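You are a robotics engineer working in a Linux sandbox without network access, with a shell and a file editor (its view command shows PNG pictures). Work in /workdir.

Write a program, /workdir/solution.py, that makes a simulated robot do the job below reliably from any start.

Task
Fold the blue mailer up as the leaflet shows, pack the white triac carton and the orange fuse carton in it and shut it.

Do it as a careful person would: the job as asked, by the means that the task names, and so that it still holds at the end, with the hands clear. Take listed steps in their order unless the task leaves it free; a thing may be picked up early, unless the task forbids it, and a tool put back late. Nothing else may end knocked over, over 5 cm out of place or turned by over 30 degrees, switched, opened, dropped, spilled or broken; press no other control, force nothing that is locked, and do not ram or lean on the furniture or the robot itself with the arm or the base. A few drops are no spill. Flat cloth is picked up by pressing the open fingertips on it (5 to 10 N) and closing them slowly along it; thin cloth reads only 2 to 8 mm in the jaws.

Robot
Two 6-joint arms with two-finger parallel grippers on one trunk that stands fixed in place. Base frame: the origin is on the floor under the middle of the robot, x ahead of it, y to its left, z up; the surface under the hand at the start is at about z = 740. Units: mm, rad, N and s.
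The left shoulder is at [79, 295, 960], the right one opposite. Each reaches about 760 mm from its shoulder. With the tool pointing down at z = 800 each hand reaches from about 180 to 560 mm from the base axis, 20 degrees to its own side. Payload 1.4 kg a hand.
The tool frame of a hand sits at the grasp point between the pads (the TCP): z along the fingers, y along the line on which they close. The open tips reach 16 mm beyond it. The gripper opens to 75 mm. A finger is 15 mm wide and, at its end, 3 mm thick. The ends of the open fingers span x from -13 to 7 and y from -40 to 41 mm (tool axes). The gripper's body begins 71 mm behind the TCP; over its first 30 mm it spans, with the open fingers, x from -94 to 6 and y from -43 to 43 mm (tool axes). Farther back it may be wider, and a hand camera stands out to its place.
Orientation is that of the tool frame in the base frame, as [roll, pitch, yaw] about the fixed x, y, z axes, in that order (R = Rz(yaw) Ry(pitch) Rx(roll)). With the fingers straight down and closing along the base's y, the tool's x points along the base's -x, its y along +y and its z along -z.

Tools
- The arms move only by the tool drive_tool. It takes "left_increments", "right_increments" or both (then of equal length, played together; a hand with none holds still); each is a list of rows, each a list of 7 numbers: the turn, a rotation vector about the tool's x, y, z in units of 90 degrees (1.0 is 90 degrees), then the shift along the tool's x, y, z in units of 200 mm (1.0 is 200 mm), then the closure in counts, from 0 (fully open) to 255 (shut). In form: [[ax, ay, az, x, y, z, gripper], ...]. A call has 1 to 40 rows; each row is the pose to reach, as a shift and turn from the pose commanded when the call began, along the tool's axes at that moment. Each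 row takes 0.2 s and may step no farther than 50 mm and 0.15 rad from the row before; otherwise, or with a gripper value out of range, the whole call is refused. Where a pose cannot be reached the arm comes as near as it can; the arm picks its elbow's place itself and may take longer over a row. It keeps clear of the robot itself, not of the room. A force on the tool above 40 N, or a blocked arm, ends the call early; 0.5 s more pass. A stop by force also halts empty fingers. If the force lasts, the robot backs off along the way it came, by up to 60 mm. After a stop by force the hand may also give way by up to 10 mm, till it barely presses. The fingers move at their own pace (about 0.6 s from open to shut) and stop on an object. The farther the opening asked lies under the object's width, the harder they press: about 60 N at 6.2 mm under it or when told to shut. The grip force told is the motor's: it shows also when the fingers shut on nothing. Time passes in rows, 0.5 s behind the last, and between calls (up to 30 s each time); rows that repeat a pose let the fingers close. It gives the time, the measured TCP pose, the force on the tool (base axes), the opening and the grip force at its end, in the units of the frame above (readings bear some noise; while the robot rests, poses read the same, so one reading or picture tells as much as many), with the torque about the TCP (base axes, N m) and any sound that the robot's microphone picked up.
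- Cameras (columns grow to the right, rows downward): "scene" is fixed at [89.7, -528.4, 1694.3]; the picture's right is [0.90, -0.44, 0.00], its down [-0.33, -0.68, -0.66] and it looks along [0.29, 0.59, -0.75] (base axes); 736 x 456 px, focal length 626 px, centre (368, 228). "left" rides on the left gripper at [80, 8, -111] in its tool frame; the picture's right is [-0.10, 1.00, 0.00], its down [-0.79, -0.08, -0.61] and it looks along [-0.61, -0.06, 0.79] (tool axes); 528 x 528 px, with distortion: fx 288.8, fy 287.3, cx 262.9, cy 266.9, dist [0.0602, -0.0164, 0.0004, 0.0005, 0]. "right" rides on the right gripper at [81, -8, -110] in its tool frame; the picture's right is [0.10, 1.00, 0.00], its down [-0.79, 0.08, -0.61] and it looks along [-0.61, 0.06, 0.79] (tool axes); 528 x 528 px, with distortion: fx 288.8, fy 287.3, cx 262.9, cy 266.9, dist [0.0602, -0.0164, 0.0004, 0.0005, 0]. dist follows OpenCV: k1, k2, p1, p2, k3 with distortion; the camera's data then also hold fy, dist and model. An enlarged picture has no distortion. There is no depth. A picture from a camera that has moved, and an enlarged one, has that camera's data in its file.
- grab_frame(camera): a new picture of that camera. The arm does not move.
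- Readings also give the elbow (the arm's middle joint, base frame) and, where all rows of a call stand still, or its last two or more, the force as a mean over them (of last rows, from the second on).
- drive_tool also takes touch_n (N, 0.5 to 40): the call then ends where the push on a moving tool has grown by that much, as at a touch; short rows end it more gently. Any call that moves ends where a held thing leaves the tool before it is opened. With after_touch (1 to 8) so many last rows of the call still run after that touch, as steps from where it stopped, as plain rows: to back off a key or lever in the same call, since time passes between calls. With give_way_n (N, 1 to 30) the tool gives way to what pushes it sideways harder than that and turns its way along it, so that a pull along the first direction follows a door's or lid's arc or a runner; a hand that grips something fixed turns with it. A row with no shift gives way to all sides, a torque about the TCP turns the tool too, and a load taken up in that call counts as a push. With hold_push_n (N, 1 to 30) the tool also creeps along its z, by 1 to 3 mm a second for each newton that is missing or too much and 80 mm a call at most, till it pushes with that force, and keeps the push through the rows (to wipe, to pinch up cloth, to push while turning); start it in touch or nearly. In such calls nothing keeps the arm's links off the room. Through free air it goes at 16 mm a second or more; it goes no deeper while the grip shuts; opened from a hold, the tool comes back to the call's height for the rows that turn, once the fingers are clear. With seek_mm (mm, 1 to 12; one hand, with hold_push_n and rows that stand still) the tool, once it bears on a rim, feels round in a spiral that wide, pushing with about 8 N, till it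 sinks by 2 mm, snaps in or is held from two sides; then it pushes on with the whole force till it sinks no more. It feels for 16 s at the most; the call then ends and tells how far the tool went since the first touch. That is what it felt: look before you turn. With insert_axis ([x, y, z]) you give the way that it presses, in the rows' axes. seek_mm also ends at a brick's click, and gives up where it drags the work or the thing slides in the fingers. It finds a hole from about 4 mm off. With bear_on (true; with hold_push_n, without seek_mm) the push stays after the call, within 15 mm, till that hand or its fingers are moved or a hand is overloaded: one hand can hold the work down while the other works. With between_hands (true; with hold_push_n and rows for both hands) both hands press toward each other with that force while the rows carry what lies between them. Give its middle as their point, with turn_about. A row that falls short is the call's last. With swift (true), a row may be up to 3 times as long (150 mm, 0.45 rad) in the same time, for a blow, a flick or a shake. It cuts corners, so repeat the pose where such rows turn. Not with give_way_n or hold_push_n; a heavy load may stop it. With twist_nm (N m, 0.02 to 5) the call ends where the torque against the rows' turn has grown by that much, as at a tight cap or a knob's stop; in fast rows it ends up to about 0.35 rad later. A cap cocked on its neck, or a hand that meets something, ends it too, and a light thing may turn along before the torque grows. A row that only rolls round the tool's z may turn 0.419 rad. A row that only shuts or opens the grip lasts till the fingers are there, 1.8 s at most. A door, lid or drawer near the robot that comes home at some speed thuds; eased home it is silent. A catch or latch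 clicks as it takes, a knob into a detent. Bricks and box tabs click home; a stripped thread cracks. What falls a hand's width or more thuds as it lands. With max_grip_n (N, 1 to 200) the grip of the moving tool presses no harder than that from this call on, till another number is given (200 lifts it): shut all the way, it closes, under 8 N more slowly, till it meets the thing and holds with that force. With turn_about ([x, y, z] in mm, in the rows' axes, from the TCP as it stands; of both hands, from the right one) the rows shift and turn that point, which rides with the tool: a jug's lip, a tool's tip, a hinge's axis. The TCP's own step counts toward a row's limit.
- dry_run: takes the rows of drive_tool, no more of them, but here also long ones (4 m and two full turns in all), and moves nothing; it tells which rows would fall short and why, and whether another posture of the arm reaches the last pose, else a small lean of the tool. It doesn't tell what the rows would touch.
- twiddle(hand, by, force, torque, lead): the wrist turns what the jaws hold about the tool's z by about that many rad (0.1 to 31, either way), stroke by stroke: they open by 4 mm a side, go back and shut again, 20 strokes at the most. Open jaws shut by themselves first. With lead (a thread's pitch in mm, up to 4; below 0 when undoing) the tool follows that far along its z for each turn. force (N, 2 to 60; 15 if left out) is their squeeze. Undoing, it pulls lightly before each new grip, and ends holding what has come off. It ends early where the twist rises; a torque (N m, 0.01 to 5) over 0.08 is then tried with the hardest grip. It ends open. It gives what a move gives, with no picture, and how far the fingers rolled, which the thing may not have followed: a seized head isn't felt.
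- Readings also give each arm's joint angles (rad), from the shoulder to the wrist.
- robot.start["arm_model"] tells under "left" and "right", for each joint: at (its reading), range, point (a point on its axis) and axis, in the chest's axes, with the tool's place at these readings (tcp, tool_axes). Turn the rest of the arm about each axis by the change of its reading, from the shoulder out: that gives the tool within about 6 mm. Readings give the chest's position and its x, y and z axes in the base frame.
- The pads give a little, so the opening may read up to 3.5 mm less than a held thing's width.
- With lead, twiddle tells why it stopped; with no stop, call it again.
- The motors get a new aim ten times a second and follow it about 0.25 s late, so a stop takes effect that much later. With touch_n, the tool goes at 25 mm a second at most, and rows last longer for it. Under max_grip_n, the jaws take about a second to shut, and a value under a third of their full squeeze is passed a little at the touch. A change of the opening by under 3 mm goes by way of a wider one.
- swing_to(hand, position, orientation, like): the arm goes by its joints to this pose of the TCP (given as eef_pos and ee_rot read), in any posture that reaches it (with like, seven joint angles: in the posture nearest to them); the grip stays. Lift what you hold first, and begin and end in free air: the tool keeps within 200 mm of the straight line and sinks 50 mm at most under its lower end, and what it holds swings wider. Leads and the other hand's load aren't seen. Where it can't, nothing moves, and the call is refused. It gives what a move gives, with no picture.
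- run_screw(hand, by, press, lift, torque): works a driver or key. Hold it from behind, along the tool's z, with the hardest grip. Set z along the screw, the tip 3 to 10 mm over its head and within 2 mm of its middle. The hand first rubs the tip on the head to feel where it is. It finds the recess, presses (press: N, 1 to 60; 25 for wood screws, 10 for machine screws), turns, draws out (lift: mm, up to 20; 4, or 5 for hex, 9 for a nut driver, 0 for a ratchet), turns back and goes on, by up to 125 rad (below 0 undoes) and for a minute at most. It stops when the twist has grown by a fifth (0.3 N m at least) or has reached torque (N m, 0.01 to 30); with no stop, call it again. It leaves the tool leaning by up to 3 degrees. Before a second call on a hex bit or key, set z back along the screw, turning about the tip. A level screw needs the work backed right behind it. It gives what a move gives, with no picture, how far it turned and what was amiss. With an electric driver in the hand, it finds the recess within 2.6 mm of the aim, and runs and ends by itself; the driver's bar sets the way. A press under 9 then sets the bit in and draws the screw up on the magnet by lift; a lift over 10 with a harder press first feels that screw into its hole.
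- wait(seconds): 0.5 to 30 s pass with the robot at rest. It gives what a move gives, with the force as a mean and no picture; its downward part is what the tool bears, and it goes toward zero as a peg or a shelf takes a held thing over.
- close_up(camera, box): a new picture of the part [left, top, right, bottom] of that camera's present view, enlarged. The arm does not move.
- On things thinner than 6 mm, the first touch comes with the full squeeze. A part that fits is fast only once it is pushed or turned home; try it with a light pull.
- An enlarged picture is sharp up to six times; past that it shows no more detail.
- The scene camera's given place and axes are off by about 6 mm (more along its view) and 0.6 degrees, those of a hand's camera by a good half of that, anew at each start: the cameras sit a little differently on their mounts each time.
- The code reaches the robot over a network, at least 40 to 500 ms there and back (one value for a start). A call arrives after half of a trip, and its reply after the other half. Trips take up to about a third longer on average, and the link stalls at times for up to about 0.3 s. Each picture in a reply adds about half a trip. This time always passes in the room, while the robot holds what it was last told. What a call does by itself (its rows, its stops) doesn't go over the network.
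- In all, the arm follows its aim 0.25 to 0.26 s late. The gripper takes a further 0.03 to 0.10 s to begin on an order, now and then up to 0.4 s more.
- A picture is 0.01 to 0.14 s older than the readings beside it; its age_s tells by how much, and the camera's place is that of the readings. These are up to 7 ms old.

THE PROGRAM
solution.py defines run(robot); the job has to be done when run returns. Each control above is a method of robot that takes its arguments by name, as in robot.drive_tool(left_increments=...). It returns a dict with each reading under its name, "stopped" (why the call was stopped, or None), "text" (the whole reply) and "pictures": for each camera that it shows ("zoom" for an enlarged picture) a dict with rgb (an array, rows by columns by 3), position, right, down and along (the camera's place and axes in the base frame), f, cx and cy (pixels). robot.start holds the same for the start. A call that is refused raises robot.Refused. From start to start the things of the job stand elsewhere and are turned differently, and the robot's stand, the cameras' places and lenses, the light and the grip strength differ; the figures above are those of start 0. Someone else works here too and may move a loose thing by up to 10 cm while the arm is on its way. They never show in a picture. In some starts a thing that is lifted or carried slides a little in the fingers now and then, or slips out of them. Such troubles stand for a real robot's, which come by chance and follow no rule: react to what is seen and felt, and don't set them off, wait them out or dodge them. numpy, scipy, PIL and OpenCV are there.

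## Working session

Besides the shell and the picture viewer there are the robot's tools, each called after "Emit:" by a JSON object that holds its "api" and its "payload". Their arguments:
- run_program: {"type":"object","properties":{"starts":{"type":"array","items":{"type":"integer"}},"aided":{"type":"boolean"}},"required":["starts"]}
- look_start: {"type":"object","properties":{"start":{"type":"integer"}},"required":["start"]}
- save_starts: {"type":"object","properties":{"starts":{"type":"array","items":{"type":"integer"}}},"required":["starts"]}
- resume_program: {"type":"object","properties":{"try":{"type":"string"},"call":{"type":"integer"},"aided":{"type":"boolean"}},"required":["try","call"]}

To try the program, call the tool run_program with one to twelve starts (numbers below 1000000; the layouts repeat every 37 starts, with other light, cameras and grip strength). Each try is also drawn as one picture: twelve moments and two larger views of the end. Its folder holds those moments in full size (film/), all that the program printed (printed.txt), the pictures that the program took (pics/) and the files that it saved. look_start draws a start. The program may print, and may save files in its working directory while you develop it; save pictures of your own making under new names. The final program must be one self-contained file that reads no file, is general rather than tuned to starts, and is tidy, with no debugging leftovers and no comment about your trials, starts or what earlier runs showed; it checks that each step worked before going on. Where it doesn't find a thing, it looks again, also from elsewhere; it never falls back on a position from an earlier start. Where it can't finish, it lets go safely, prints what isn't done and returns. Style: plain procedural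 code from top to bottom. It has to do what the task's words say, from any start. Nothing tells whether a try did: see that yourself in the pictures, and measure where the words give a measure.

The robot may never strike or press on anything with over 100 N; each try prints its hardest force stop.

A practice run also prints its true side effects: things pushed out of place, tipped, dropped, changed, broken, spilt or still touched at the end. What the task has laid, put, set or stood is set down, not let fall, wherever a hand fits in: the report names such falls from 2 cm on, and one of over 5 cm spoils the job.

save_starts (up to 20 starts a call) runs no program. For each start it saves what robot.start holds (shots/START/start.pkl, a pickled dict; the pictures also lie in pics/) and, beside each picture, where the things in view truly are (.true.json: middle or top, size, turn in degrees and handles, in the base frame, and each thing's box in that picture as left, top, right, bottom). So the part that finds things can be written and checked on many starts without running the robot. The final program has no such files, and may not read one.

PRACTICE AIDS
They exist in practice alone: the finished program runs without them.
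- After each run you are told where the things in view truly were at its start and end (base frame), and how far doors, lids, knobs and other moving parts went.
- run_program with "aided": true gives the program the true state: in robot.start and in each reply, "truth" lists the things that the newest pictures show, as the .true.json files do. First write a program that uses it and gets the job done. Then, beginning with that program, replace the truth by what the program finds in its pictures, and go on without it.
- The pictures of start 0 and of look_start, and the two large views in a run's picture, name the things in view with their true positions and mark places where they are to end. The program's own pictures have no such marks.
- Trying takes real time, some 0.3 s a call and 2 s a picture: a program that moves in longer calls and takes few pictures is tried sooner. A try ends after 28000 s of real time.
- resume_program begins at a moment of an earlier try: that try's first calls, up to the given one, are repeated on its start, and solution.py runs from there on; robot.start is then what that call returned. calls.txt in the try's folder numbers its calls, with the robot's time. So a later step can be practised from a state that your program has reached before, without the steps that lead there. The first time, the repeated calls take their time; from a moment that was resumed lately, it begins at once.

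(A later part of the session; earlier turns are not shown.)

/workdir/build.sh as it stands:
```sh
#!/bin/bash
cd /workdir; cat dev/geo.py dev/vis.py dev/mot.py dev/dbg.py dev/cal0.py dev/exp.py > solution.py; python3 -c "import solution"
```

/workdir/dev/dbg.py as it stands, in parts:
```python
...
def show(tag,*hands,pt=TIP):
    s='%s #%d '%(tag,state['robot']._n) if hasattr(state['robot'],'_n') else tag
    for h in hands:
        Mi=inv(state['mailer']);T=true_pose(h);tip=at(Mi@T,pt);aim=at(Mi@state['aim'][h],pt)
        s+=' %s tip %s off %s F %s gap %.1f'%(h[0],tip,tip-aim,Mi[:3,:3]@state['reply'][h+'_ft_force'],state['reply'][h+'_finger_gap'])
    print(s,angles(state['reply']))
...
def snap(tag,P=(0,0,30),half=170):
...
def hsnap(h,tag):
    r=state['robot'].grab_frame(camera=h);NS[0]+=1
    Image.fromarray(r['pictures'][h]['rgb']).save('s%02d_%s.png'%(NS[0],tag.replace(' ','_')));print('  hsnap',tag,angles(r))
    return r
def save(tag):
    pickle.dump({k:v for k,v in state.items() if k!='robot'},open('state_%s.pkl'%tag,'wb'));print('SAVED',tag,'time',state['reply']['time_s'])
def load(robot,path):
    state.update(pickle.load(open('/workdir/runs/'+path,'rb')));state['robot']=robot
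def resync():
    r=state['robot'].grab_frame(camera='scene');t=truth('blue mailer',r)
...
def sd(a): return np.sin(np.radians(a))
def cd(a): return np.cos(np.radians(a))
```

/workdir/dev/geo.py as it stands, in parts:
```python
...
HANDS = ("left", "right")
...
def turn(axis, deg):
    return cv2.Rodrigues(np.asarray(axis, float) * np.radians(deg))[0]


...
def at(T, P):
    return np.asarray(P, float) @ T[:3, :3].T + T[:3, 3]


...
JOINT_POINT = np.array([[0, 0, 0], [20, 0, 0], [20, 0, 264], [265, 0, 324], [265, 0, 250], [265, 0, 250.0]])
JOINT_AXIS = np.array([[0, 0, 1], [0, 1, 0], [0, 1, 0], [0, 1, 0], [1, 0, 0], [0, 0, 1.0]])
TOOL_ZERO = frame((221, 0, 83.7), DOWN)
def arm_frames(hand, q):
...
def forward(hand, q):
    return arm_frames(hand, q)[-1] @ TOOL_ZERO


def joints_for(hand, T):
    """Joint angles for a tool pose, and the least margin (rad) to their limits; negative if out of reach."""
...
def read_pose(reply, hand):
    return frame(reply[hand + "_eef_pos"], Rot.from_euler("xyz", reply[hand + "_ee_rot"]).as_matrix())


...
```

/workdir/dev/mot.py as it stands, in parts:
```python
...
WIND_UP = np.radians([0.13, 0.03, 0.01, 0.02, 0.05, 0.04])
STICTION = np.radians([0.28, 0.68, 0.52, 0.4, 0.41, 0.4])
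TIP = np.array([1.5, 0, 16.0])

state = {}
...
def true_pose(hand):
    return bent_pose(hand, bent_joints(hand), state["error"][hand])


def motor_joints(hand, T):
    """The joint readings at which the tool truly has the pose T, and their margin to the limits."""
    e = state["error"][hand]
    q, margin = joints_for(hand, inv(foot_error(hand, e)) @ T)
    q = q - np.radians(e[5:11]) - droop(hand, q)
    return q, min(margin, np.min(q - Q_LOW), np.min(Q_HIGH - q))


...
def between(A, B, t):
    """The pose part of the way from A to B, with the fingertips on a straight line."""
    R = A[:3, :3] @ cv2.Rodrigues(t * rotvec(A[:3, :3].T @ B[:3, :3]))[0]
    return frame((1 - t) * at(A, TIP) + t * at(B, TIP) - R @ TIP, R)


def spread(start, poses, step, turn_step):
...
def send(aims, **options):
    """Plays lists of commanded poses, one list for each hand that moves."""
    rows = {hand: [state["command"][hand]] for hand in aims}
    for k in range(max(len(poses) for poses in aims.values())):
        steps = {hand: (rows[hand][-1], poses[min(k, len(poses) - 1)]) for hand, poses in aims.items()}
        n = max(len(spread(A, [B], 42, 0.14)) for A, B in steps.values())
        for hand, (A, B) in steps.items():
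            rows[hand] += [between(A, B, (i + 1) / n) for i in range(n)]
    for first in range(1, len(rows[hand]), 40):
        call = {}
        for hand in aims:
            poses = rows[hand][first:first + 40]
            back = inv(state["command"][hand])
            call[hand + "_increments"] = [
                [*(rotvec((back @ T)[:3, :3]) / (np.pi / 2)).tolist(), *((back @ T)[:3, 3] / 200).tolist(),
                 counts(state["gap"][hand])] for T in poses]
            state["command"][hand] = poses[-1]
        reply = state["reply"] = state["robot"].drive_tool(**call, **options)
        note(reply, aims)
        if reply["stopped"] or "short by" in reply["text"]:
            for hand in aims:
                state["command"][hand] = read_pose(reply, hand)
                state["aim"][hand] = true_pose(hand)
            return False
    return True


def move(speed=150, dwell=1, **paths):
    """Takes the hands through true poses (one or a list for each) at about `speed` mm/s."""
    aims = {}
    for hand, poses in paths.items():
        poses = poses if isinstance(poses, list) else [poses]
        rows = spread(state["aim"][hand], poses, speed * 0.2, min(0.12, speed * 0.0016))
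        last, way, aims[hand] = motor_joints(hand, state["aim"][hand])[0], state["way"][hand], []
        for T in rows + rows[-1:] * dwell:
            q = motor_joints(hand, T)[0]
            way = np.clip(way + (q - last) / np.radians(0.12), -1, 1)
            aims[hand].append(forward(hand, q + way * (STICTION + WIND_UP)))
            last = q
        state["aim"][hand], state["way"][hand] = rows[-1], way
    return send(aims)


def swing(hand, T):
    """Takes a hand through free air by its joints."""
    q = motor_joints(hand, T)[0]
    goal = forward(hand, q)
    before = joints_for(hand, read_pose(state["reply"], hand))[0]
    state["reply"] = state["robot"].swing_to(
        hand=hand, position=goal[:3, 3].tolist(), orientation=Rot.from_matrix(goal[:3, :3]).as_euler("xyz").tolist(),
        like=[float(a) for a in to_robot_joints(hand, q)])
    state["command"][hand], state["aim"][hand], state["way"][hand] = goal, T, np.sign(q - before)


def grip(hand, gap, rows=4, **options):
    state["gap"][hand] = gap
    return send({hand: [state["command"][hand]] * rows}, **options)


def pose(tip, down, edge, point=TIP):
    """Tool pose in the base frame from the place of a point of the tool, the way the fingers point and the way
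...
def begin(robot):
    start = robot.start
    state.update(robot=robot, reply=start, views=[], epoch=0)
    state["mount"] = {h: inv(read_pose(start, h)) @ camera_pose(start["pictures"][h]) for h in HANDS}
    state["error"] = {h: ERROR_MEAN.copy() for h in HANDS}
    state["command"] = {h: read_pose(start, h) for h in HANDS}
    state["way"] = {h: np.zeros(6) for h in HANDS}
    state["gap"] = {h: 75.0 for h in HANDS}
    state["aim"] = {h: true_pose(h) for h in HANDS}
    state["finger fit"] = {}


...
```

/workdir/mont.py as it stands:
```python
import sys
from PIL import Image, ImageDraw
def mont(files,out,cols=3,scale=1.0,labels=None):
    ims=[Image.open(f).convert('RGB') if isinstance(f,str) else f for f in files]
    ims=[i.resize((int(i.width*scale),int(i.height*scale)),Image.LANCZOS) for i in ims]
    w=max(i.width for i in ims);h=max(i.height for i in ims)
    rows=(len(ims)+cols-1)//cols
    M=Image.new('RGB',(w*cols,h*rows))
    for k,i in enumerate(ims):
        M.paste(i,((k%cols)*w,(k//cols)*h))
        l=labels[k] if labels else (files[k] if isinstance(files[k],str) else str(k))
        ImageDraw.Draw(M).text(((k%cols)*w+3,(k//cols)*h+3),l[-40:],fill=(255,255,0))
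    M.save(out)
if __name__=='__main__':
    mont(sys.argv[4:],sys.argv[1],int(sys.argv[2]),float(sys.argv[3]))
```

```bash
cd /workdir; cat > /tmp/k.py <<'E'
exec(open('/workdir/dev/geo.py').read())
import pickle
np.set_printoptions(precision=2,suppress=True,linewidth=170)
L=pickle.load(open('/workdir/runs/017_start0/log.pkl','rb'))
def jac(h,q):
    fr=arm_frames(h,q);p=(fr[-1]@TOOL_ZERO)[:3,3];J=[]
    for i in range(6):
        a=fr[i][:3,:3]@JOINT_AXIS[i];J.append(np.r_[np.cross(a,p-at(fr[i],JOINT_POINT[i]))/1000,a])
    return np.array(J).T
D=[];TQ=[]
for h,t,qc,q,F,M,qa in L:
    tau=jac(h,q).T@np.r_[F,M];D.append(q-qc);TQ.append(tau)
D=np.array(D);TQ=np.array(TQ)
for i in range(6):
    for sl in (slice(0,13),slice(13,None)):
        k=np.polyfit(D[sl,i],TQ[sl,i],1);print(i,k,np.std(TQ[sl,i]-np.polyval(k,D[sl,i])),end=' | ')
    print()
for j in range(13): print(np.degrees(D[j]),TQ[j])
import matplotlib
E
python3 /tmp/k.py 2>&1 | grep -v -i -e matplotlib -e traceback -e File; cat >> /tmp/k.py <<'E'
E
sed -i 's/^import matplotlib//' /tmp/k.py; cat >> /tmp/k.py <<'E'
im=np.full((6*170,1500,3),255,np.uint8)
QC=np.degrees([l[2] for l in L[13:]]);Q=np.degrees([l[3] for l in L[13:]])
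for i in range(6):
    m=QC[:,i].mean();s=75/np.abs(QC[:,i]-m).max()
    for k in range(len(Q)):
        x=10+k*14
        cv2.circle(im,(x,int(85+170*i-(QC[k,i]-m)*s)),2,(0,0,255),-1);cv2.circle(im,(x,int(85+170*i-(Q[k,i]-m)*s)),2,(255,0,0),-1)
    # lag against the step
    for k in range(1,len(Q)):
        u=QC[k,i]-Q[k-1,i];v=QC[k,i]-Q[k,i]
        cv2.circle(im,(int(1220+np.clip(u,-3,3)*85),int(85+170*i-v*70)),2,(0,0,0),-1)
    cv2.line(im,(960,85+170*i),(1490,85+170*i),(200,200,200));cv2.line(im,(1220,170*i),(1220,170*i+165),(200,200,200))
    for v in (-.5,.5): cv2.line(im,(960,int(85+170*i-v*70)),(1490,int(85+170*i-v*70)),(200,230,200))
cv2.imwrite('/tmp/m2.png',im)
E
python3 /tmp/k.py >/dev/null
```

```text
0 [64.14  0.15] 0.394132973629968 | 0 [35.11 -0.04] 0.24644231386084395 | 
1 [40.34 -1.91] 0.4331388516631375 | 1 [11.57  0.11] 0.4612575833070341 | 
2 [104.31   0.7 ] 0.4135846044647061 | 2 [64.94 -0.21] 0.8935744677264523 | 
3 [13.11 -0.04] 0.5597067339792652 | 3 [-21.92  -0.11] 0.7144783945360001 | 
4 [11.86  0.04] 0.16836106426212533 | 4 [5.2 0. ] 0.13750295254344694 | 
5 [12.7   0.01] 0.10780425690666569 | 5 [9.56 0.  ] 0.0985710195198459 | 
[-0.07 -4.34 -1.    4.91  0.21  0.37] [-0.06 -4.95 -1.1   1.02 -0.14  0.17]
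[ 1.31 -4.28 -1.21  5.54  2.62  0.22] [ 1.52 -5.48 -0.81  1.41  0.66  0.21]
[-1.08 -3.83 -0.39  4.12 -3.9   1.52] [-1.05 -4.46 -0.3   1.43 -0.86  0.37]
[ 0.68 -4.14 -0.13  8.1  -1.8   1.12] [-0.21 -4.53  0.28  2.1  -0.37  0.36]
[ 0.25 -2.46 -1.82  1.28 -0.81  0.93] [ 0.71 -4.29 -2.74 -0.51  0.1   0.01]
[ 0.33 -2.06 -1.76 -3.22 -0.69 -0.06] [ 0.43 -3.58 -3.24 -1.23 -0.01 -0.12]
[ 0.27 -1.34 -2.27 -5.97 -0.42 -0.93] [ 0.59 -2.36 -3.19 -1.52  0.18 -0.27]
[ 0.25 -1.36 -2.2  -6.68 -0.35 -1.17] [ 0.73 -2.62 -3.13 -1.47  0.25 -0.26]
[-0.18 -3.74 -1.11 -0.54 -0.5  -0.15] [-0.41 -4.05 -0.78  0.57 -0.33  0.12]
[-0.4  -4.34 -0.49  4.98 -0.5   1.16] [ 0.19 -4.63  0.08  1.71 -0.09  0.28]
[-0.42 -4.26 -0.17 10.56 -0.44  1.81] [-0.33 -4.56  0.72  2.58 -0.23  0.43]
[ 1.31 -3.23 -1.27  8.12  5.2   0.89] [ 1.96 -5.06 -2.22  0.44  1.14  0.04]
[ 1.76 -4.16 -0.48  6.25  7.41  0.51] [ 2.36 -4.99 -0.53  1.52  1.51  0.17]
```

View /tmp/m2.png

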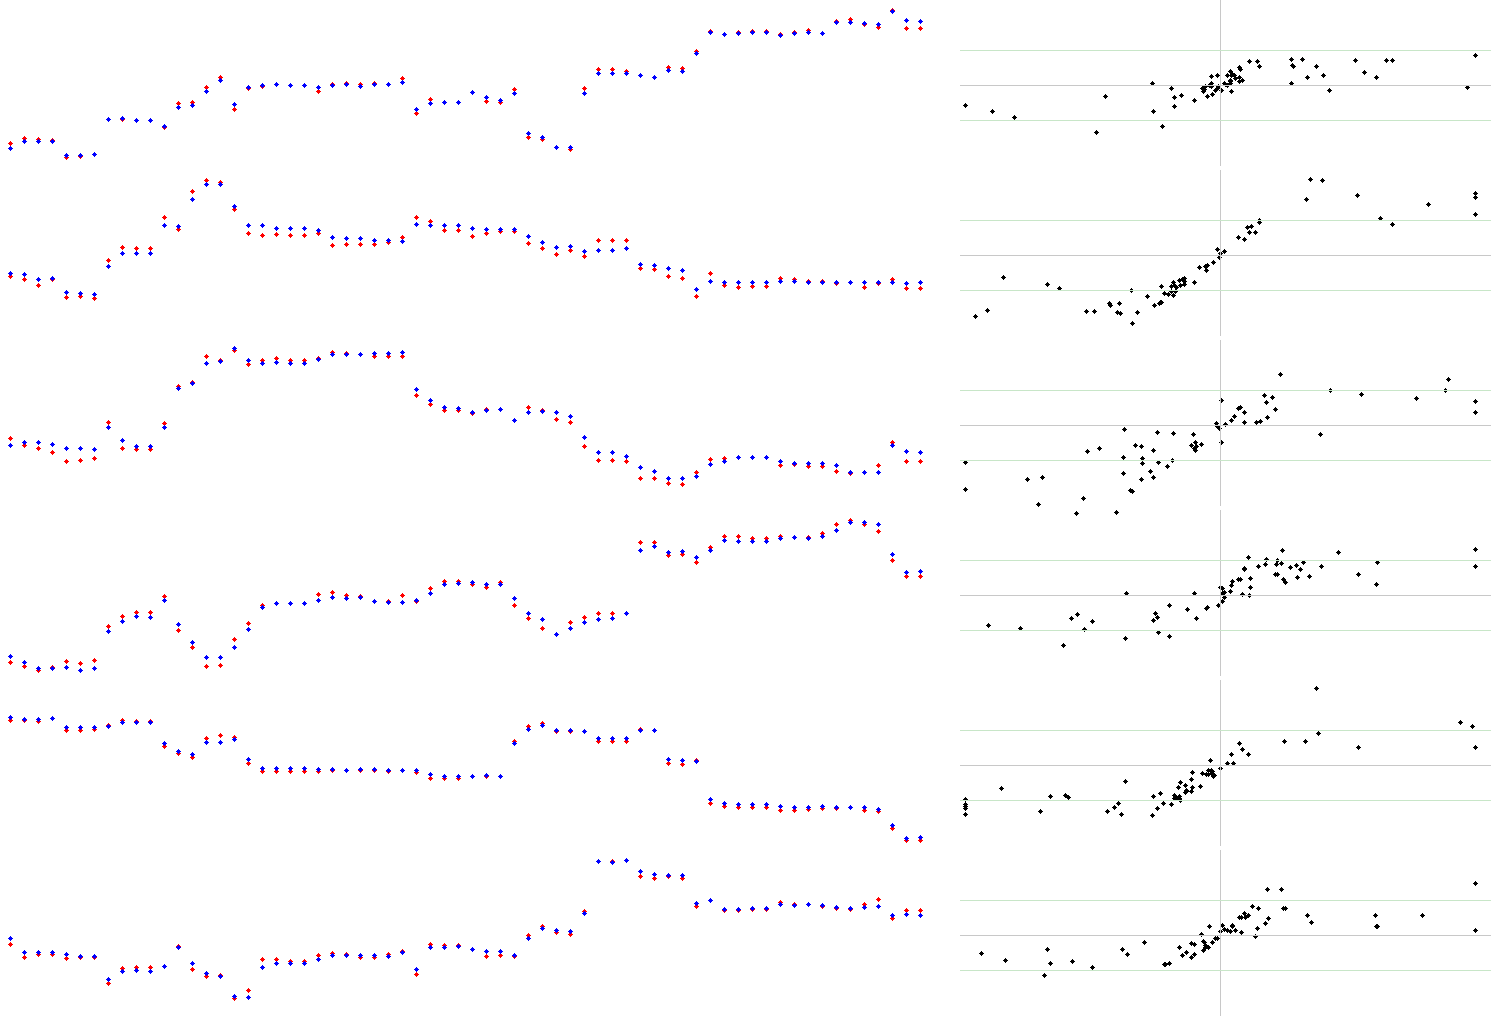

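```bash
cd /workdir; python3 - <<'E'
s=open('dev/mot.py').read()
a=s.index('def move(');b=s.index('def swing(')
s=s[:a]+'''def levers(hand, q):
    """How the fingertips move with each joint (m/rad)."""
    frames = arm_frames(hand, q)
    tip = at(frames[-1] @ TOOL_ZERO, TIP)
    return np.array([np.cross(T[:3, :3] @ a, tip - at(T, p)) for T, p, a in zip(frames, JOINT_POINT, JOINT_AXIS)]) / 1000


def move(speed=150, dwell=1, **paths):
    """Takes the hands through true poses (one or a list for each) at about `speed` mm/s. A pose may come as a pair
    with the force (mailer frame) that the fingertips are to exert there."""
    aims = {}
    for hand, stops in paths.items():
        rows, T, force = [], state["aim"][hand], state["force"][hand]
        for stop in stops if isinstance(stops, list) else [stops]:
            goal, push = stop if isinstance(stop, tuple) else (stop, (0, 0, 0))
            push = state["mailer"][:3, :3] @ push
            n = max(len(spread(T, [goal], speed * 0.2, min(0.12, speed * 0.002))), int(np.linalg.norm(push - force) / 4))
            rows += [(between(T, goal, t), force + t * (push - force)) for t in np.arange(1, n + 1) / n]
            T, force = goal, push
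        last, way, aims[hand] = motor_joints(hand, state["aim"][hand])[0], state["way"][hand], []
        for T, force in rows + rows[-1:] * dwell:
            q = motor_joints(hand, T)[0]
            way = np.clip(way + (q - last) / np.radians(0.12), -1, 1)
            aims[hand].append(forward(hand, q + way * (STICTION + WIND_UP) + levers(hand, q) @ force / STIFFNESS))
            last = q
        state["aim"][hand], state["force"][hand], state["way"][hand] = T, force, way
    return send(aims)


def felt(hand):
    """The force (mailer frame) that the fingertips exert, from how far the joints lag behind their command."""
    q = joints_for(hand, read_pose(state["reply"], hand))[0]
    lag = joints_for(hand, state["command"][hand])[0] - q - state["way"][hand] * STICTION
    give = levers(hand, q) / STIFFNESS[:, None]
    return state["mailer"][:3, :3].T @ np.linalg.lstsq(give / STICTION[:, None], lag / STICTION, rcond=None)[0]


'''+s[b:]
s=s.replace('TIP = np','STIFFNESS = np.array([80, 80, 80, 11, 11, 11.0])\nTIP = np')
s=s.replace('''    state["gap"] = {h: 75.0''','''    state["force"] = {h: np.zeros(3) for h in HANDS}
    state["gap"] = {h: 75.0''')
s=s.replace('''                state["aim"][hand] = true_pose(hand)
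''','''                state["aim"][hand], state["force"][hand] = true_pose(hand), np.zeros(3)
''')
open('dev/mot.py','w').write(s)
s=open('dev/dbg.py').read()
s=s.replace("Mi[:3,:3]@state['reply'][h+'_ft_force']","felt(h)")
s=s.replace("state['robot']=robot\n","state['robot']=robot;state.setdefault('force',{h:np.zeros(3) for h in HANDS})\n")
open('dev/dbg.py','w').write(s)
E
cat > dev/exp.py <<'E'
def lean(tip,u,e,yaw,roll,tilt,point):
    u=np.array(u,float);e=np.array(e,float);z=np.array([0,0,-1.])
    x=e*cd(yaw)-u*sd(yaw)
    x,z=x*cd(roll)+z*sd(roll),z*cd(roll)-x*sd(roll)
    R=turn(np.cross([0,0,-1],u),tilt)
    return pose(tip,R@z,R@x,point)
def run(robot):
    load(robot,'012_start0/state_hold.pkl')
    d=(0.35,0.1,-1)
    move(speed=30,left=(pose((-40,10,4),d,(-1,0,0)),(0,0,-15)));show('hold','left')
    grip('right',0)
    u=np.array([-1,0,0]);e=(0,-1,0);y=0;P=np.array([-4,1.8,16])
    def L(p,roll,tilt,f=(0,0,0),yaw=12): return (lean(p,u,e,yaw,roll,tilt,P),f)
    move(right=[L((230,y,50),-5,8),L((229,y,12),-5,8)])
    move(speed=20,right=[L((227,y,0.5),-5,8,(0,0,-1.5)),L((220,y,0.5),-5,8,(-2,0,-1.5)),L((220,y,0.5),-5,8,(-6,0,-1))]);show('down','right',pt=P)
    move(speed=30,right=[L((220,y,14),-5,8,(-6,0,0))]);show('up','right',pt=P)
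    move(speed=60,right=[L((220,y,15),25,15,(-6,0,0))]);show('roll','right',pt=P)
    move(speed=60,right=[L((220,y,15),25,35,(-5,0,0),0)]);show('tilt','right',pt=P)
    hsnap('right','tilt')
    move(speed=40,right=[L((205,y,35),25,35,(-1,0,1),0)]);show('on','right',pt=P)
    hsnap('right','on')
    snap('on',(100,0,30),110)
    save('under')
E
./build.sh
```

```text
(no output)
```

Emit:
{"api": "resume_program", "payload": {"try": "012_start0", "call": 49, "aided": true}}

```text
start 0: the program ran to its end; ended at 96 s after 11 calls; force stops 0; side effects: order box is still touched; picture: runs/018_start0/film.png
truly, at the start (base frame, mm): blue mailer middle [379.0, 131.0, 741.0], turned -107.0 degrees; blue mailer inside top [383.0, 130.0, 743.0], turned -107.0 degrees; orange fuse carton middle [470.0, -114.0, 749.0], turned -42.0 degrees; blue mailer left front ear middle [331.0, 266.0, 741.0], turned to -0.0 degrees (shut 90.0, open 0.0); cartridge fuse middle [369.0, -580.0, 751.0], turned -90.0 degrees; blue mailer front wall middle [296.0, 157.0, 741.0], turned to 0.0 degrees (shut 90.0, open 0.0); cartridge fuse middle [413.0, -580.0, 751.0], turned -90.0 degrees; fuse rest middle [390.0, -580.0, 745.0], turned -90.0 degrees; scrap tray middle [335.0, -405.0, 751.0], turned -90.0 degrees; blue mailer left outer wall middle [415.0, 250.0, 741.0], turned to -0.0 degrees (shut 90.0, open 0.0); blue mailer left wall top middle [425.0, 282.0, 741.0], turned to 0.0 degrees (shut 90.0, open 0.0); ring choke middle [365.0, -650.0, 746.0], turned -90.0 degrees; blue mailer left inner wall middle [435.0, 314.0, 741.0], turned to 0.0 degrees (shut 90.0, open 0.0); blue mailer left back ear middle [495.0, 216.0, 741.0], turned to 0.0 degrees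 (shut 90.0, open 0.0); ring choke middle [425.0, -650.0, 746.0], turned -90.0 degrees; blue mailer back wall middle [462.0, 106.0, 741.0], turned to -0.0 degrees (shut 90.0, open 0.0)
truly, at the end (base frame, mm): blue mailer middle [379.0, 133.0, 741.0], turned -107.0 degrees; white triac carton middle [344.0, -134.0, 749.0], turned 2.0 degrees; blue mailer inside top [383.0, 131.0, 743.0], turned -107.0 degrees; orange fuse carton middle [470.0, -114.0, 749.0], turned -42.0 degrees; blue mailer right inner wall middle [323.0, -50.0, 744.0], turned to 0.5 degrees (shut 90.0, open 0.0); blue mailer right wall top middle [333.0, -18.0, 743.0], turned to 0.6 degrees (shut 90.0, open 0.0); blue mailer left outer wall middle [416.0, 251.0, 742.0], turned to 0.0 degrees (shut 90.0, open 0.0); blue mailer right outer wall middle [343.0, 14.0, 742.0], turned to 0.9 degrees (shut 90.0, open 0.0); blue mailer back wall middle [463.0, 107.0, 742.0], turned to 0.0 degrees (shut 90.0, open 0.0); blue mailer front wall middle [297.0, 158.0, 742.0], turned to 0.1 degrees (shut 90.0, open 0.0); blue mailer left back ear middle [495.0, 217.0, 742.0], turned to 0.0 degrees (shut 90.0, open 0.0); blue mailer left wall top middle [426.0, 284.0, 742.0], turned to -0.0 degrees (shut 90.0, open 0.0); blue mailer left front ear middle [331.0, 268.0, 742.0], turned to 0.0 degrees (shut 90.0, open 0.0); blue mailer right front ear middle [264.0, 48.0, 742.0], turned to 0.0 degrees (shut 90.0, open 0.0); blue mailer right back ear middle [428.0, -2.0, 742.0], turned to 0.0 degrees (shut 90.0, open 0.0); blue mailer left inner wall middle [436.0, 315.0, 742.0], turned to -0.0 degrees (shut 90.0, open 0.0)
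truly, parts that move: blue mailer left front ear turns from 90 (shut) to 0 (open) degrees: -0 at the start, -0 to -0 on the way, 0 at the end; blue mailer front wall turns from 90 (shut) to 0 (open) degrees: 0 at the start, 0 to 0.1 on the way, 0.1 at the end; blue mailer left outer wall turns from 90 (shut) to 0 (open) degrees: -0 at the start, -0 to -0 on the way, 0 at the end; blue mailer left wall top turns from 90 (shut) to 0 (open) degrees: 0 at the start, 0 to 0 on the way, -0 at the end; blue mailer left inner wall turns from 90 (shut) to 0 (open) degrees: 0 at the start, 0 to 0 on the way, -0 at the end; blue mailer left back ear turns from 90 (shut) to 0 (open) degrees: 0 at the start, 0 to 0 on the way, 0 at the end; blue mailer back wall turns from 90 (shut) to 0 (open) degrees: -0 at the start, -0 to -0 on the way, 0 at the end; blue mailer right outer wall turns from 90 (shut) to 0 (open) degrees: 0 at the start, 0 to 0.9 on the way, 0.9 at the end
hold #2  l tip [-39.2   5.5   3. ] off [ 0.8 -4.5 -1. ] F [ -0.1   0.3 -15.1] gap 0.0 
down #5  r tip [217.2   0.2   2.2] off [-2.8  0.2  1.7] F [-5.8  0.  -2.6] gap 0.0 
up #6  r tip [184.7  10.7  25.5] off [-35.3  10.7  11.5] F [-1.5  0.1 -1. ] gap 0.0 Rinner=0.5 Rwall top=0.6 Router=0.9
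roll #7  r tip [178.5   7.1  40.6] off [-41.5   7.1  25.6] F [-1.   0.5 -1.4] gap 0.0 Rinner=0.5 Rwall top=0.6 Router=0.9
   NOTE None ["right hand out of reach, approached as far as the arm can: row 3 (row 3: the arm would meet the robot's body; short by 4.0 mm and 0.07 rad)"]
tilt #8  r tip [187.4   7.7  39.5] off [0. 0. 0.] F [-0.2  0.3 -0.9] gap 0.0 Rinner=0.5 Rwall top=0.6 Router=0.9
  hsnap tilt Rinner=0.5 Rwall top=0.6 Router=0.9
   NOTE None ["right hand out of reach, approached as far as the arm can: row 1 (row 1: the arm would meet the robot's body; short by 5.0 mm and 0.052 rad)"]
on #10  r tip [189.5   7.   37.5] off [0. 0. 0.] F [-3.7  0.8 -5.1] gap 0.0 Rinner=0.5 Rwall top=0.6 Router=0.9
  hsnap on Rinner=0.5 Rwall top=0.6 Router=0.9
  snap on Rinner=0.5 Rwall top=0.6 Router=0.9 ([379.0, 133.0, 741.0], -107.0, 0)
SAVED under time 95.0
```

```bash
cd /workdir; cat > dev/exp.py <<'E'
def lean(tip,u,e,yaw,roll,tilt,point):
    u=np.array(u,float);e=np.array(e,float);z=np.array([0,0,-1.])
    x=e*cd(yaw)-u*sd(yaw)
    x,z=x*cd(roll)+z*sd(roll),z*cd(roll)-x*sd(roll)
    R=turn(np.cross([0,0,-1],u),tilt)
    return pose(tip,R@z,R@x,point)
def run(robot):
    load(robot,'012_start0/state_hold.pkl')
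    d=(0.35,0.1,-1)
    move(speed=30,left=(pose((-40,10,4),d,(-1,0,0)),(0,0,-15)));show('hold','left')
    u=np.array([-1,0,0]);e=(0,-1,0);y=0
    for gap,P,tilt,N,yaw in ((0,(7,1.8,16),12,3,-10),(60,(7,-30,16),6,3,-10),(60,(7,-30,16),6,5,-10)):
        print('---',gap,tilt,N)
        grip('right',gap);P=np.array(P)
        def L(p,roll,tilt,f=(0,0,0),yaw=yaw): return (lean(p,u,e,yaw,roll,tilt,P),f)
        move(right=[L((230,y,50),3,tilt),L((226,y,12),3,tilt)])
        move(speed=20,right=[L((225,y,0.5),3,tilt,(0,0,-4))]);show('land','right',pt=P)
        move(speed=5,right=[L((219,y,0.5),3,tilt,(-N,0,-4)),L((219,y,2.5),3,tilt,(-N,0,-1))]);show('edge','right',pt=P)
        move(speed=30,right=[L((219,y,12),3,tilt,(-N,0,0))]);show('up','right',pt=P)
        move(speed=60,right=[L((219,y,13),-27,tilt+6,(-N,0,0))]);show('roll','right',pt=P)
        move(speed=60,right=[L((219,y,14),-27,35,(-N,0,0),0)]);show('tilt','right',pt=P)
        move(speed=40,right=[L((205,y,30),-27,35,(-1,0,0),0)]);show('on','right',pt=P)
        hsnap('right','on')
        move(speed=60,right=[L((235,y,15),-10,20,(0,0,0),0)]);hsnap('right','off')
E
./build.sh
```

```text
(no output)
```

Emit:
{"api": "resume_program", "payload": {"try": "012_start0", "call": 49, "aided": true}}

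```text
start 0: the program ran to its end; ended at 131 s after 34 calls; force stops 0; side effects: order box is still touched; picture: runs/019_start0/film.png
truly, at the start (base frame, mm): blue mailer middle [379.0, 131.0, 741.0], turned -107.0 degrees; blue mailer inside top [383.0, 130.0, 743.0], turned -107.0 degrees; orange fuse carton middle [470.0, -114.0, 749.0], turned -42.0 degrees; blue mailer left front ear middle [331.0, 266.0, 741.0], turned to -0.0 degrees (shut 90.0, open 0.0); cartridge fuse middle [369.0, -580.0, 751.0], turned -90.0 degrees; blue mailer front wall middle [296.0, 157.0, 741.0], turned to 0.0 degrees (shut 90.0, open 0.0); cartridge fuse middle [413.0, -580.0, 751.0], turned -90.0 degrees; fuse rest middle [390.0, -580.0, 745.0], turned -90.0 degrees; scrap tray middle [335.0, -405.0, 751.0], turned -90.0 degrees; blue mailer left outer wall middle [415.0, 250.0, 741.0], turned to -0.0 degrees (shut 90.0, open 0.0); blue mailer left wall top middle [425.0, 282.0, 741.0], turned to 0.0 degrees (shut 90.0, open 0.0); ring choke middle [365.0, -650.0, 746.0], turned -90.0 degrees; blue mailer left inner wall middle [435.0, 314.0, 741.0], turned to 0.0 degrees (shut 90.0, open 0.0); blue mailer left back ear middle [495.0, 216.0, 741.0], turned to 0.0 degrees (shut 90.0, open 0.0); ring choke middle [425.0, -650.0, 746.0], turned -90.0 degrees; blue mailer back wall middle [462.0, 106.0, 741.0], turned to -0.0 degrees (shut 90.0, open 0.0)
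truly, at the end (base frame, mm): blue mailer middle [379.0, 132.0, 741.0], turned -107.0 degrees; white triac carton middle [340.0, -147.0, 749.0], turned 3.0 degrees; blue mailer inside top [383.0, 131.0, 743.0], turned -107.0 degrees; orange fuse carton middle [470.0, -114.0, 749.0], turned -42.0 degrees; blue mailer right inner wall middle [323.0, -51.0, 742.0], turned to 0.9 degrees (shut 90.0, open 0.0); blue mailer right wall top middle [333.0, -19.0, 742.0], turned to 0.7 degrees (shut 90.0, open 0.0); blue mailer left outer wall middle [415.0, 250.0, 742.0], turned to 0.0 degrees (shut 90.0, open 0.0); blue mailer back wall middle [463.0, 106.0, 741.0], turned to 0.0 degrees (shut 90.0, open 0.0); blue mailer right outer wall middle [343.0, 13.0, 741.0], turned to -0.0 degrees (shut 90.0, open 0.0); blue mailer front wall middle [296.0, 157.0, 741.0], turned to 0.0 degrees (shut 90.0, open 0.0); blue mailer left back ear middle [495.0, 217.0, 742.0], turned to 0.0 degrees (shut 90.0, open 0.0); blue mailer left wall top middle [425.0, 283.0, 742.0], turned to -0.0 degrees (shut 90.0, open 0.0); blue mailer left front ear middle [331.0, 267.0, 742.0], turned to 0.0 degrees (shut 90.0, open 0.0); blue mailer right back ear middle [427.0, -3.0, 742.0], turned to 0.0 degrees (shut 90.0, open 0.0); blue mailer right front ear middle [264.0, 47.0, 742.0], turned to -0.0 degrees (shut 90.0, open 0.0); blue mailer left inner wall middle [435.0, 315.0, 742.0], turned to -0.0 degrees (shut 90.0, open 0.0)
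truly, parts that move: blue mailer left front ear turns from 90 (shut) to 0 (open) degrees: -0 at the start, -0 to -0 on the way, 0 at the end; blue mailer front wall turns from 90 (shut) to 0 (open) degrees: 0 at the start, 0 to 0 on the way, 0 at the end; blue mailer left outer wall turns from 90 (shut) to 0 (open) degrees: -0 at the start, -0 to -0 on the way, 0 at the end; blue mailer left wall top turns from 90 (shut) to 0 (open) degrees: 0 at the start, 0 to 0 on the way, -0 at the end; blue mailer left inner wall turns from 90 (shut) to 0 (open) degrees: 0 at the start, 0 to 0 on the way, -0 at the end; blue mailer left back ear turns from 90 (shut) to 0 (open) degrees: 0 at the start, 0 to 0 on the way, 0 at the end; blue mailer back wall turns from 90 (shut) to 0 (open) degrees: -0 at the start, -0 to -0 on the way, 0 at the end; blue mailer right outer wall turns from 90 (shut) to 0 (open) degrees: 0 at the start, 0 to 11 on the way, -0 at the end
hold #2  l tip [-39.2   5.3   3. ] off [ 0.8 -4.7 -1. ] F [ -0.1   0.3 -14.9] gap 0.0 
--- 0 12 3
land #5  r tip [231.5  -3.3   0.4] off [ 6.5 -3.3 -0.1] F [-0.9  0.  -3.7] gap 0.0 
edge #6  r tip [204.2   6.8   8.1] off [-14.8   6.8   5.6] F [-1.1 -0.1  0.1] gap 0.0 
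up #7  r tip [200.3   7.8  18.8] off [-18.7   7.8   6.8] F [-0.  -0.2  1.7] gap 0.0 
roll #8  r tip [209.    5.2  17.3] off [-10.    5.2   4.3] F [-0.4 -0.6 -0.2] gap 0.0 
tilt #9  r tip [210.3   2.4  17.9] off [-8.7  2.4  3.9] F [0.2 0.1 0.4] gap 0.0 
on #10  r tip [199.6   0.5  33. ] off [-5.4  0.5  3. ] F [ 0.4  0.3 -0.5] gap 0.0 
  hsnap on 
  hsnap off 
--- 60 6 3
land #16  r tip [232.7  -2.5   0.2] off [ 7.7 -2.5 -0.3] F [-0.8 -0.1 -3.5] gap 59.6 
edge #17  r tip [218.2   1.    1.8] off [-0.8  1.  -0.7] F [-2.7 -0.2  0.3] gap 59.8 
up #18  r tip [217.7   1.1  11. ] off [-1.3  1.1 -1. ] F [-2.8 -0.1  1. ] gap 59.8 Rinner=1.2 Rwall top=1.4 Router=2.7
roll #19  r tip [206.7   2.6  16.3] off [-12.3   2.6   3.3] F [0.3 0.1 0.7] gap 59.6 Rinner=1.2 Rwall top=1.2 Router=0.4
tilt #20  r tip [210.4   2.6  15.5] off [-8.6  2.6  1.5] F [-0.2  0.   0.3] gap 59.6 Rinner=0.9 Rwall top=0.8
on #21  r tip [200.5  -1.8  31.3] off [-4.5 -1.8  1.3] F [1.  0.4 0. ] gap 59.6 Rinner=0.9 Rwall top=0.8
  hsnap on Rinner=0.9 Rwall top=0.8
  hsnap off Rinner=0.9 Rwall top=0.8
--- 60 6 5
land #27  r tip [231.1  -2.7   0.2] off [ 6.1 -2.7 -0.3] F [-0.6  0.  -3.2] gap 59.6 Rinner=0.9 Rwall top=0.8
edge #28  r tip [217.1  -1.    1.5] off [-1.9 -1.  -1. ] F [-4.6  0.2  1.1] gap 59.9 Rinner=0.9 Rwall top=0.8 Router=0.2
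up #29  r tip [216.5  -1.2  12.2] off [-2.5 -1.2  0.2] F [-4.6  0.2  1.5] gap 59.9 Rinner=2.1 Rwall top=2.4 Router=3.6
roll #30  r tip [215.   -1.5  16.5] off [-4.  -1.5  3.5] F [-4.3  0.7  0.1] gap 59.9 Rinner=3.4 Rwall top=3.8 Router=4.4
tilt #31  r tip [213.1   1.3  15.3] off [-5.9  1.3  1.3] F [-3.2  0.1  0.1] gap 59.8 Rinner=3.4 Rwall top=3.9 Router=6.3
on #32  r tip [206.4  -1.9  29.3] off [ 1.4 -1.9 -0.7] F [-0.8 -0.4 -0.5] gap 59.8 Rinner=6.4 Rwall top=7.2 Router=11.0
  hsnap on Rinner=6.4 Rwall top=7.2 Router=11.0
  hsnap off Rinner=0.9 Rwall top=0.7
```

```bash
cd /workdir; cat > dev/exp.py <<'E'
def lean(tip,u,e,yaw,roll,tilt,point):
    u=np.array(u,float);e=np.array(e,float);z=np.array([0,0,-1.])
    x=e*cd(yaw)-u*sd(yaw)
    x,z=x*cd(roll)+z*sd(roll),z*cd(roll)-x*sd(roll)
    R=turn(np.cross([0,0,-1],u),tilt)
    return pose(tip,R@z,R@x,point)
def scoop(h,p,u,e,N=3.5,gap=60):
    p,u,up=np.array([*p,0.]),np.array(u,float),np.array([0,0,1.])
    P=np.array([-4,-np.sign(np.dot(np.cross([0,0,-1],e),u))*gap/2,16])
    def L(a,z,roll,tilt,n=0,fz=0,yaw=6): return (lean(p+a*u+z*up,u,e,yaw,roll,tilt,P),n*u+fz*up)
    move(**{h:[L(-12,40,-3,10),L(-12,8,-3,10)]})
    move(speed=20,**{h:[L(-10,0,-3,10,0,-1.5),L(-3,0,-3,10,1.5,-1.5),L(1,0,-3,10,N,-1.5)]});show('edge',h,pt=P)
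    move(speed=40,**{h:[L(1,11,-3,10,N)]});show('up',h,pt=P)
    move(speed=60,**{h:[L(1,12,27,16,N),L(2,13,27,35,N,0,0)]});show('tilt',h,pt=P)
    move(speed=40,**{h:[L(14,24,27,35,1,0,0)]});show('on',h,pt=P)
    hsnap(h,'on')
    move(speed=100,**{h:[L(-15,20,10,20,0,0,0),L(-15,50,10,20,0,0,0)]})
def run(robot):
    load(robot,'012_start0/state_cal.pkl')
    d=(-0.35,0.2,-1)
    grip('right',0)
    move(right=[pose((40,10,100),d,(1,0,0)),pose((40,10,15),d,(1,0,0))])
    move(speed=30,right=(pose((40,10,4),d,(1,0,0)),(0,0,-15)));show('hold','right')
    grip('left',60)
    move(left=pose((-230,0,100),(0,0,-1),(0,-1,0)))
    save('hold')
    for p in ((-220.2,0),(-142.6,90),(-134.2,190),(-142.6,-75)):
        print('---',p)
        scoop('left',p,(1,0,0),(0,-1,0))
E
./build.sh
```

```text
(no output)
```

Emit:
{"api": "resume_program", "payload": {"try": "012_start0", "call": 42, "aided": true}}

```text
start 0: the program ran to its end; ended at 129 s after 33 calls; force stops 0; side effects: order box is still touched; picture: runs/020_start0/film.png
truly, at the start (base frame, mm): blue mailer middle [379.0, 131.0, 741.0], turned -107.0 degrees; blue mailer inside top [383.0, 130.0, 743.0], turned -107.0 degrees; orange fuse carton middle [470.0, -114.0, 749.0], turned -42.0 degrees; blue mailer left front ear middle [331.0, 266.0, 741.0], turned to -0.0 degrees (shut 90.0, open 0.0); cartridge fuse middle [369.0, -580.0, 751.0], turned -90.0 degrees; blue mailer front wall middle [296.0, 157.0, 741.0], turned to 0.0 degrees (shut 90.0, open 0.0); cartridge fuse middle [413.0, -580.0, 751.0], turned -90.0 degrees; fuse rest middle [390.0, -580.0, 745.0], turned -90.0 degrees; scrap tray middle [335.0, -405.0, 751.0], turned -90.0 degrees; blue mailer left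 outer wall middle [415.0, 250.0, 741.0], turned to -0.0 degrees (shut 90.0, open 0.0); blue mailer left wall top middle [425.0, 282.0, 741.0], turned to 0.0 degrees (shut 90.0, open 0.0); ring choke middle [365.0, -650.0, 746.0], turned -90.0 degrees; blue mailer left inner wall middle [435.0, 314.0, 741.0], turned to 0.0 degrees (shut 90.0, open 0.0); blue mailer left back ear middle [495.0, 216.0, 741.0], turned to 0.0 degrees (shut 90.0, open 0.0); ring choke middle [425.0, -650.0, 746.0], turned -90.0 degrees; blue mailer back wall middle [462.0, 106.0, 741.0], turned to -0.0 degrees (shut 90.0, open 0.0)
truly, at the end (base frame, mm): blue mailer middle [379.0, 131.0, 741.0], turned -107.0 degrees; white triac carton middle [344.0, -134.0, 749.0], turned 2.0 degrees; blue mailer inside top [383.0, 130.0, 743.0], turned -107.0 degrees; orange fuse carton middle [470.0, -114.0, 749.0], turned -42.0 degrees; blue mailer left front ear middle [331.0, 266.0, 742.0], turned to -0.0 degrees (shut 90.0, open 0.0); blue mailer right outer wall middle [343.0, 13.0, 741.0], turned to 0.0 degrees (shut 90.0, open 0.0); blue mailer back wall middle [462.0, 106.0, 741.0], turned to 0.0 degrees (shut 90.0, open 0.0); blue mailer front wall middle [296.0, 157.0, 741.0], turned to 0.0 degrees (shut 90.0, open 0.0); blue mailer right back ear middle [427.0, -4.0, 742.0], turned to 0.0 degrees (shut 90.0, open 0.0); blue mailer right wall top middle [333.0, -19.0, 742.0], turned to -0.0 degrees (shut 90.0, open 0.0); blue mailer left outer wall middle [416.0, 250.0, 742.0], turned to 0.0 degrees (shut 90.0, open 0.0); blue mailer right front ear middle [263.0, 47.0, 742.0], turned to 0.0 degrees (shut 90.0, open 0.0); blue mailer left wall top middle [426.0, 282.0, 742.0], turned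 to 0.7 degrees (shut 90.0, open 0.0); blue mailer left inner wall middle [436.0, 314.0, 742.0], turned to 0.8 degrees (shut 90.0, open 0.0); blue mailer right inner wall middle [323.0, -51.0, 742.0], turned to -0.0 degrees (shut 90.0, open 0.0); blue mailer lid middle [544.0, 81.0, 742.0], turned to -0.0 degrees (shut 90.0, open 0.0)
truly, parts that move: blue mailer left front ear turns from 90 (shut) to 0 (open) degrees: -0 at the start, -0 to 10.1 on the way, -0 at the end; blue mailer front wall turns from 90 (shut) to 0 (open) degrees: 0 at the start, 0 to 0.1 on the way, 0 at the end; blue mailer left outer wall turns from 90 (shut) to 0 (open) degrees: -0 at the start, -0 to 7.8 on the way, 0 at the end; blue mailer left wall top turns from 90 (shut) to 0 (open) degrees: 0 at the start, 0 to 5.3 on the way, 0.7 at the end; blue mailer left inner wall turns from 90 (shut) to 0 (open) degrees: 0 at the start, 0 to 4.7 on the way, 0.8 at the end; blue mailer left back ear turns from 90 (shut) to 0 (open) degrees: 0 at the start, 0 to 8.5 on the way, 0 at the end; blue mailer back wall turns from 90 (shut) to 0 (open) degrees: -0 at the start, -0 to -0 on the way, 0 at the end; blue mailer right inner wall turns from 90 (shut) to 0 (open) degrees: 0 at the start, 0 to 0 on the way, -0 at the end
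hold #4  r tip [46.3  5.3  2. ] off [ 6.3 -4.7 -2. ] F [ -0.8   0.6 -16.1] gap 0.0 
SAVED hold time 81.8
--- (-220.2, 0)
edge #8  l tip [-218.    -0.5    0.7] off [ 1.2 -0.5  0.7] F [ 3.2 -0.1 -1.7] gap 60.3 
up #9  l tip [-217.9   -0.4    9.9] off [ 1.3 -0.4 -1.1] F [ 3.2  0.  -0.4] gap 60.1 Linner=1.0 Lwall top=1.3 Louter=2.7
tilt #10  l tip [-212.4   -2.3   12.5] off [ 5.8 -2.3 -0.5] F [ 2.4 -0.4  0.9] gap 60.1 Linner=2.6 Lwall top=3.0 Louter=4.8
on #11  l tip [-210.9   -1.7   21.7] off [-4.7 -1.7 -2.3] F [2.1 0.1 0. ] gap 60.1 Linner=4.7 Lwall top=5.3 Louter=7.8
  hsnap on Linner=4.7 Lwall top=5.3 Louter=7.8
--- (-142.6, 90)
edge #15  l tip [-140.2   88.6    0.5] off [ 1.4 -1.4  0.5] F [ 3.3 -0.2 -0.5] gap 60.1 Lwall top=0.7 Linner=0.8
up #16  l tip [-139.6   88.2    9.2] off [ 2.  -1.8 -1.8] F [3.2 0.2 0.2] gap 60.3 Lback ear=8.5 Lwall top=0.7 Linner=0.8
tilt #17  l tip [-121.4   83.9   14. ] off [19.2 -6.1  1. ] F [-0.  -0.1  0.1] gap 59.9 Lback ear=1.2 Lwall top=0.7 Linner=0.8
on #18  l tip [-121.7   86.1   22.1] off [ 6.9 -3.9 -1.9] F [-0.2  0.1  0. ] gap 59.9 Lback ear=1.2 Lwall top=0.7 Linner=0.8
  hsnap on Lback ear=1.2 Lwall top=0.7 Linner=0.8
--- (-134.2, 190)
edge #22  l tip [-131.6  130.6    3.8] off [  1.6 -59.4   3.8] F [ 3.7 -1.2  3.2] gap 60.1 Lwall top=0.7 Linner=0.8
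   NOTE None ['the left forearm leant on something, up to 11 N']
up #23  l tip [-118.4  136.7    5.2] off [ 14.8 -53.3  -5.8] F [ 1.1 -1.9  2.3] gap 59.9 Lwall top=0.7 Linner=0.8
   NOTE None ['the left forearm leant on something, up to 6 N']
tilt #24  l tip [-113.8  195.4   23.8] off [18.4  5.4 10.8] F [ 0.8  0.5 -1.2] gap 59.9 
on #25  l tip [-112.2  185.5   20.1] off [ 8.  -4.5 -3.9] F [-0.3  0.2  0.5] gap 59.9 
  hsnap on 
--- (-142.6, -75)
edge #29  l tip [-140.9  -78.4    1.1] off [ 0.7 -3.4  1.1] F [ 3.4  0.2 -1.4] gap 60.3 Lwall top=0.7 Linner=0.8
up #30  l tip [-140.2  -78.8   10.6] off [ 1.4 -3.8 -0.4] F [3.3 0.4 0.6] gap 60.3 Lfront ear=10.1 Lwall top=0.7 Linner=0.8
tilt #31  l tip [-123.7  -83.4   13.5] off [16.9 -8.4  0.5] F [-0.  -0.2  0.5] gap 59.9 Lwall top=0.7 Linner=0.8
on #32  l tip [-122.6  -80.6   23.4] off [ 6.  -5.6 -0.6] F [ 0.9  1.  -1.8] gap 59.9 Lwall top=0.7 Linner=0.8
  hsnap on Lwall top=0.7 Linner=0.8
```

```bash
cd /workdir; ls runs/020_start0/film; sed -n 60,68p runs/020_start0/calls.txt; python3 mont.py /tmp/m1.png 2 0.8 runs/020_start0/film/*0[89]*.png runs/020_start0/film/*10*.png runs/020_start0/s03*.png
```

```text
00_68s.png
01_76s.png
02_82s.png
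03_87s.png
04_93s.png
05_99s.png
06_99s.png
07_105s.png
08_113s.png
09_119s.png
10_126s.png
11_129s.png
60 102.6 s grab_frame
61 104.8 s drive_tool
62 106.8 s drive_tool
63 109.0 s drive_tool
64 110.2 s drive_tool
65 112.6 s drive_tool
66 114.0 s drive_tool
67 114.1 s grab_frame
68 116.3 s drive_tool
```

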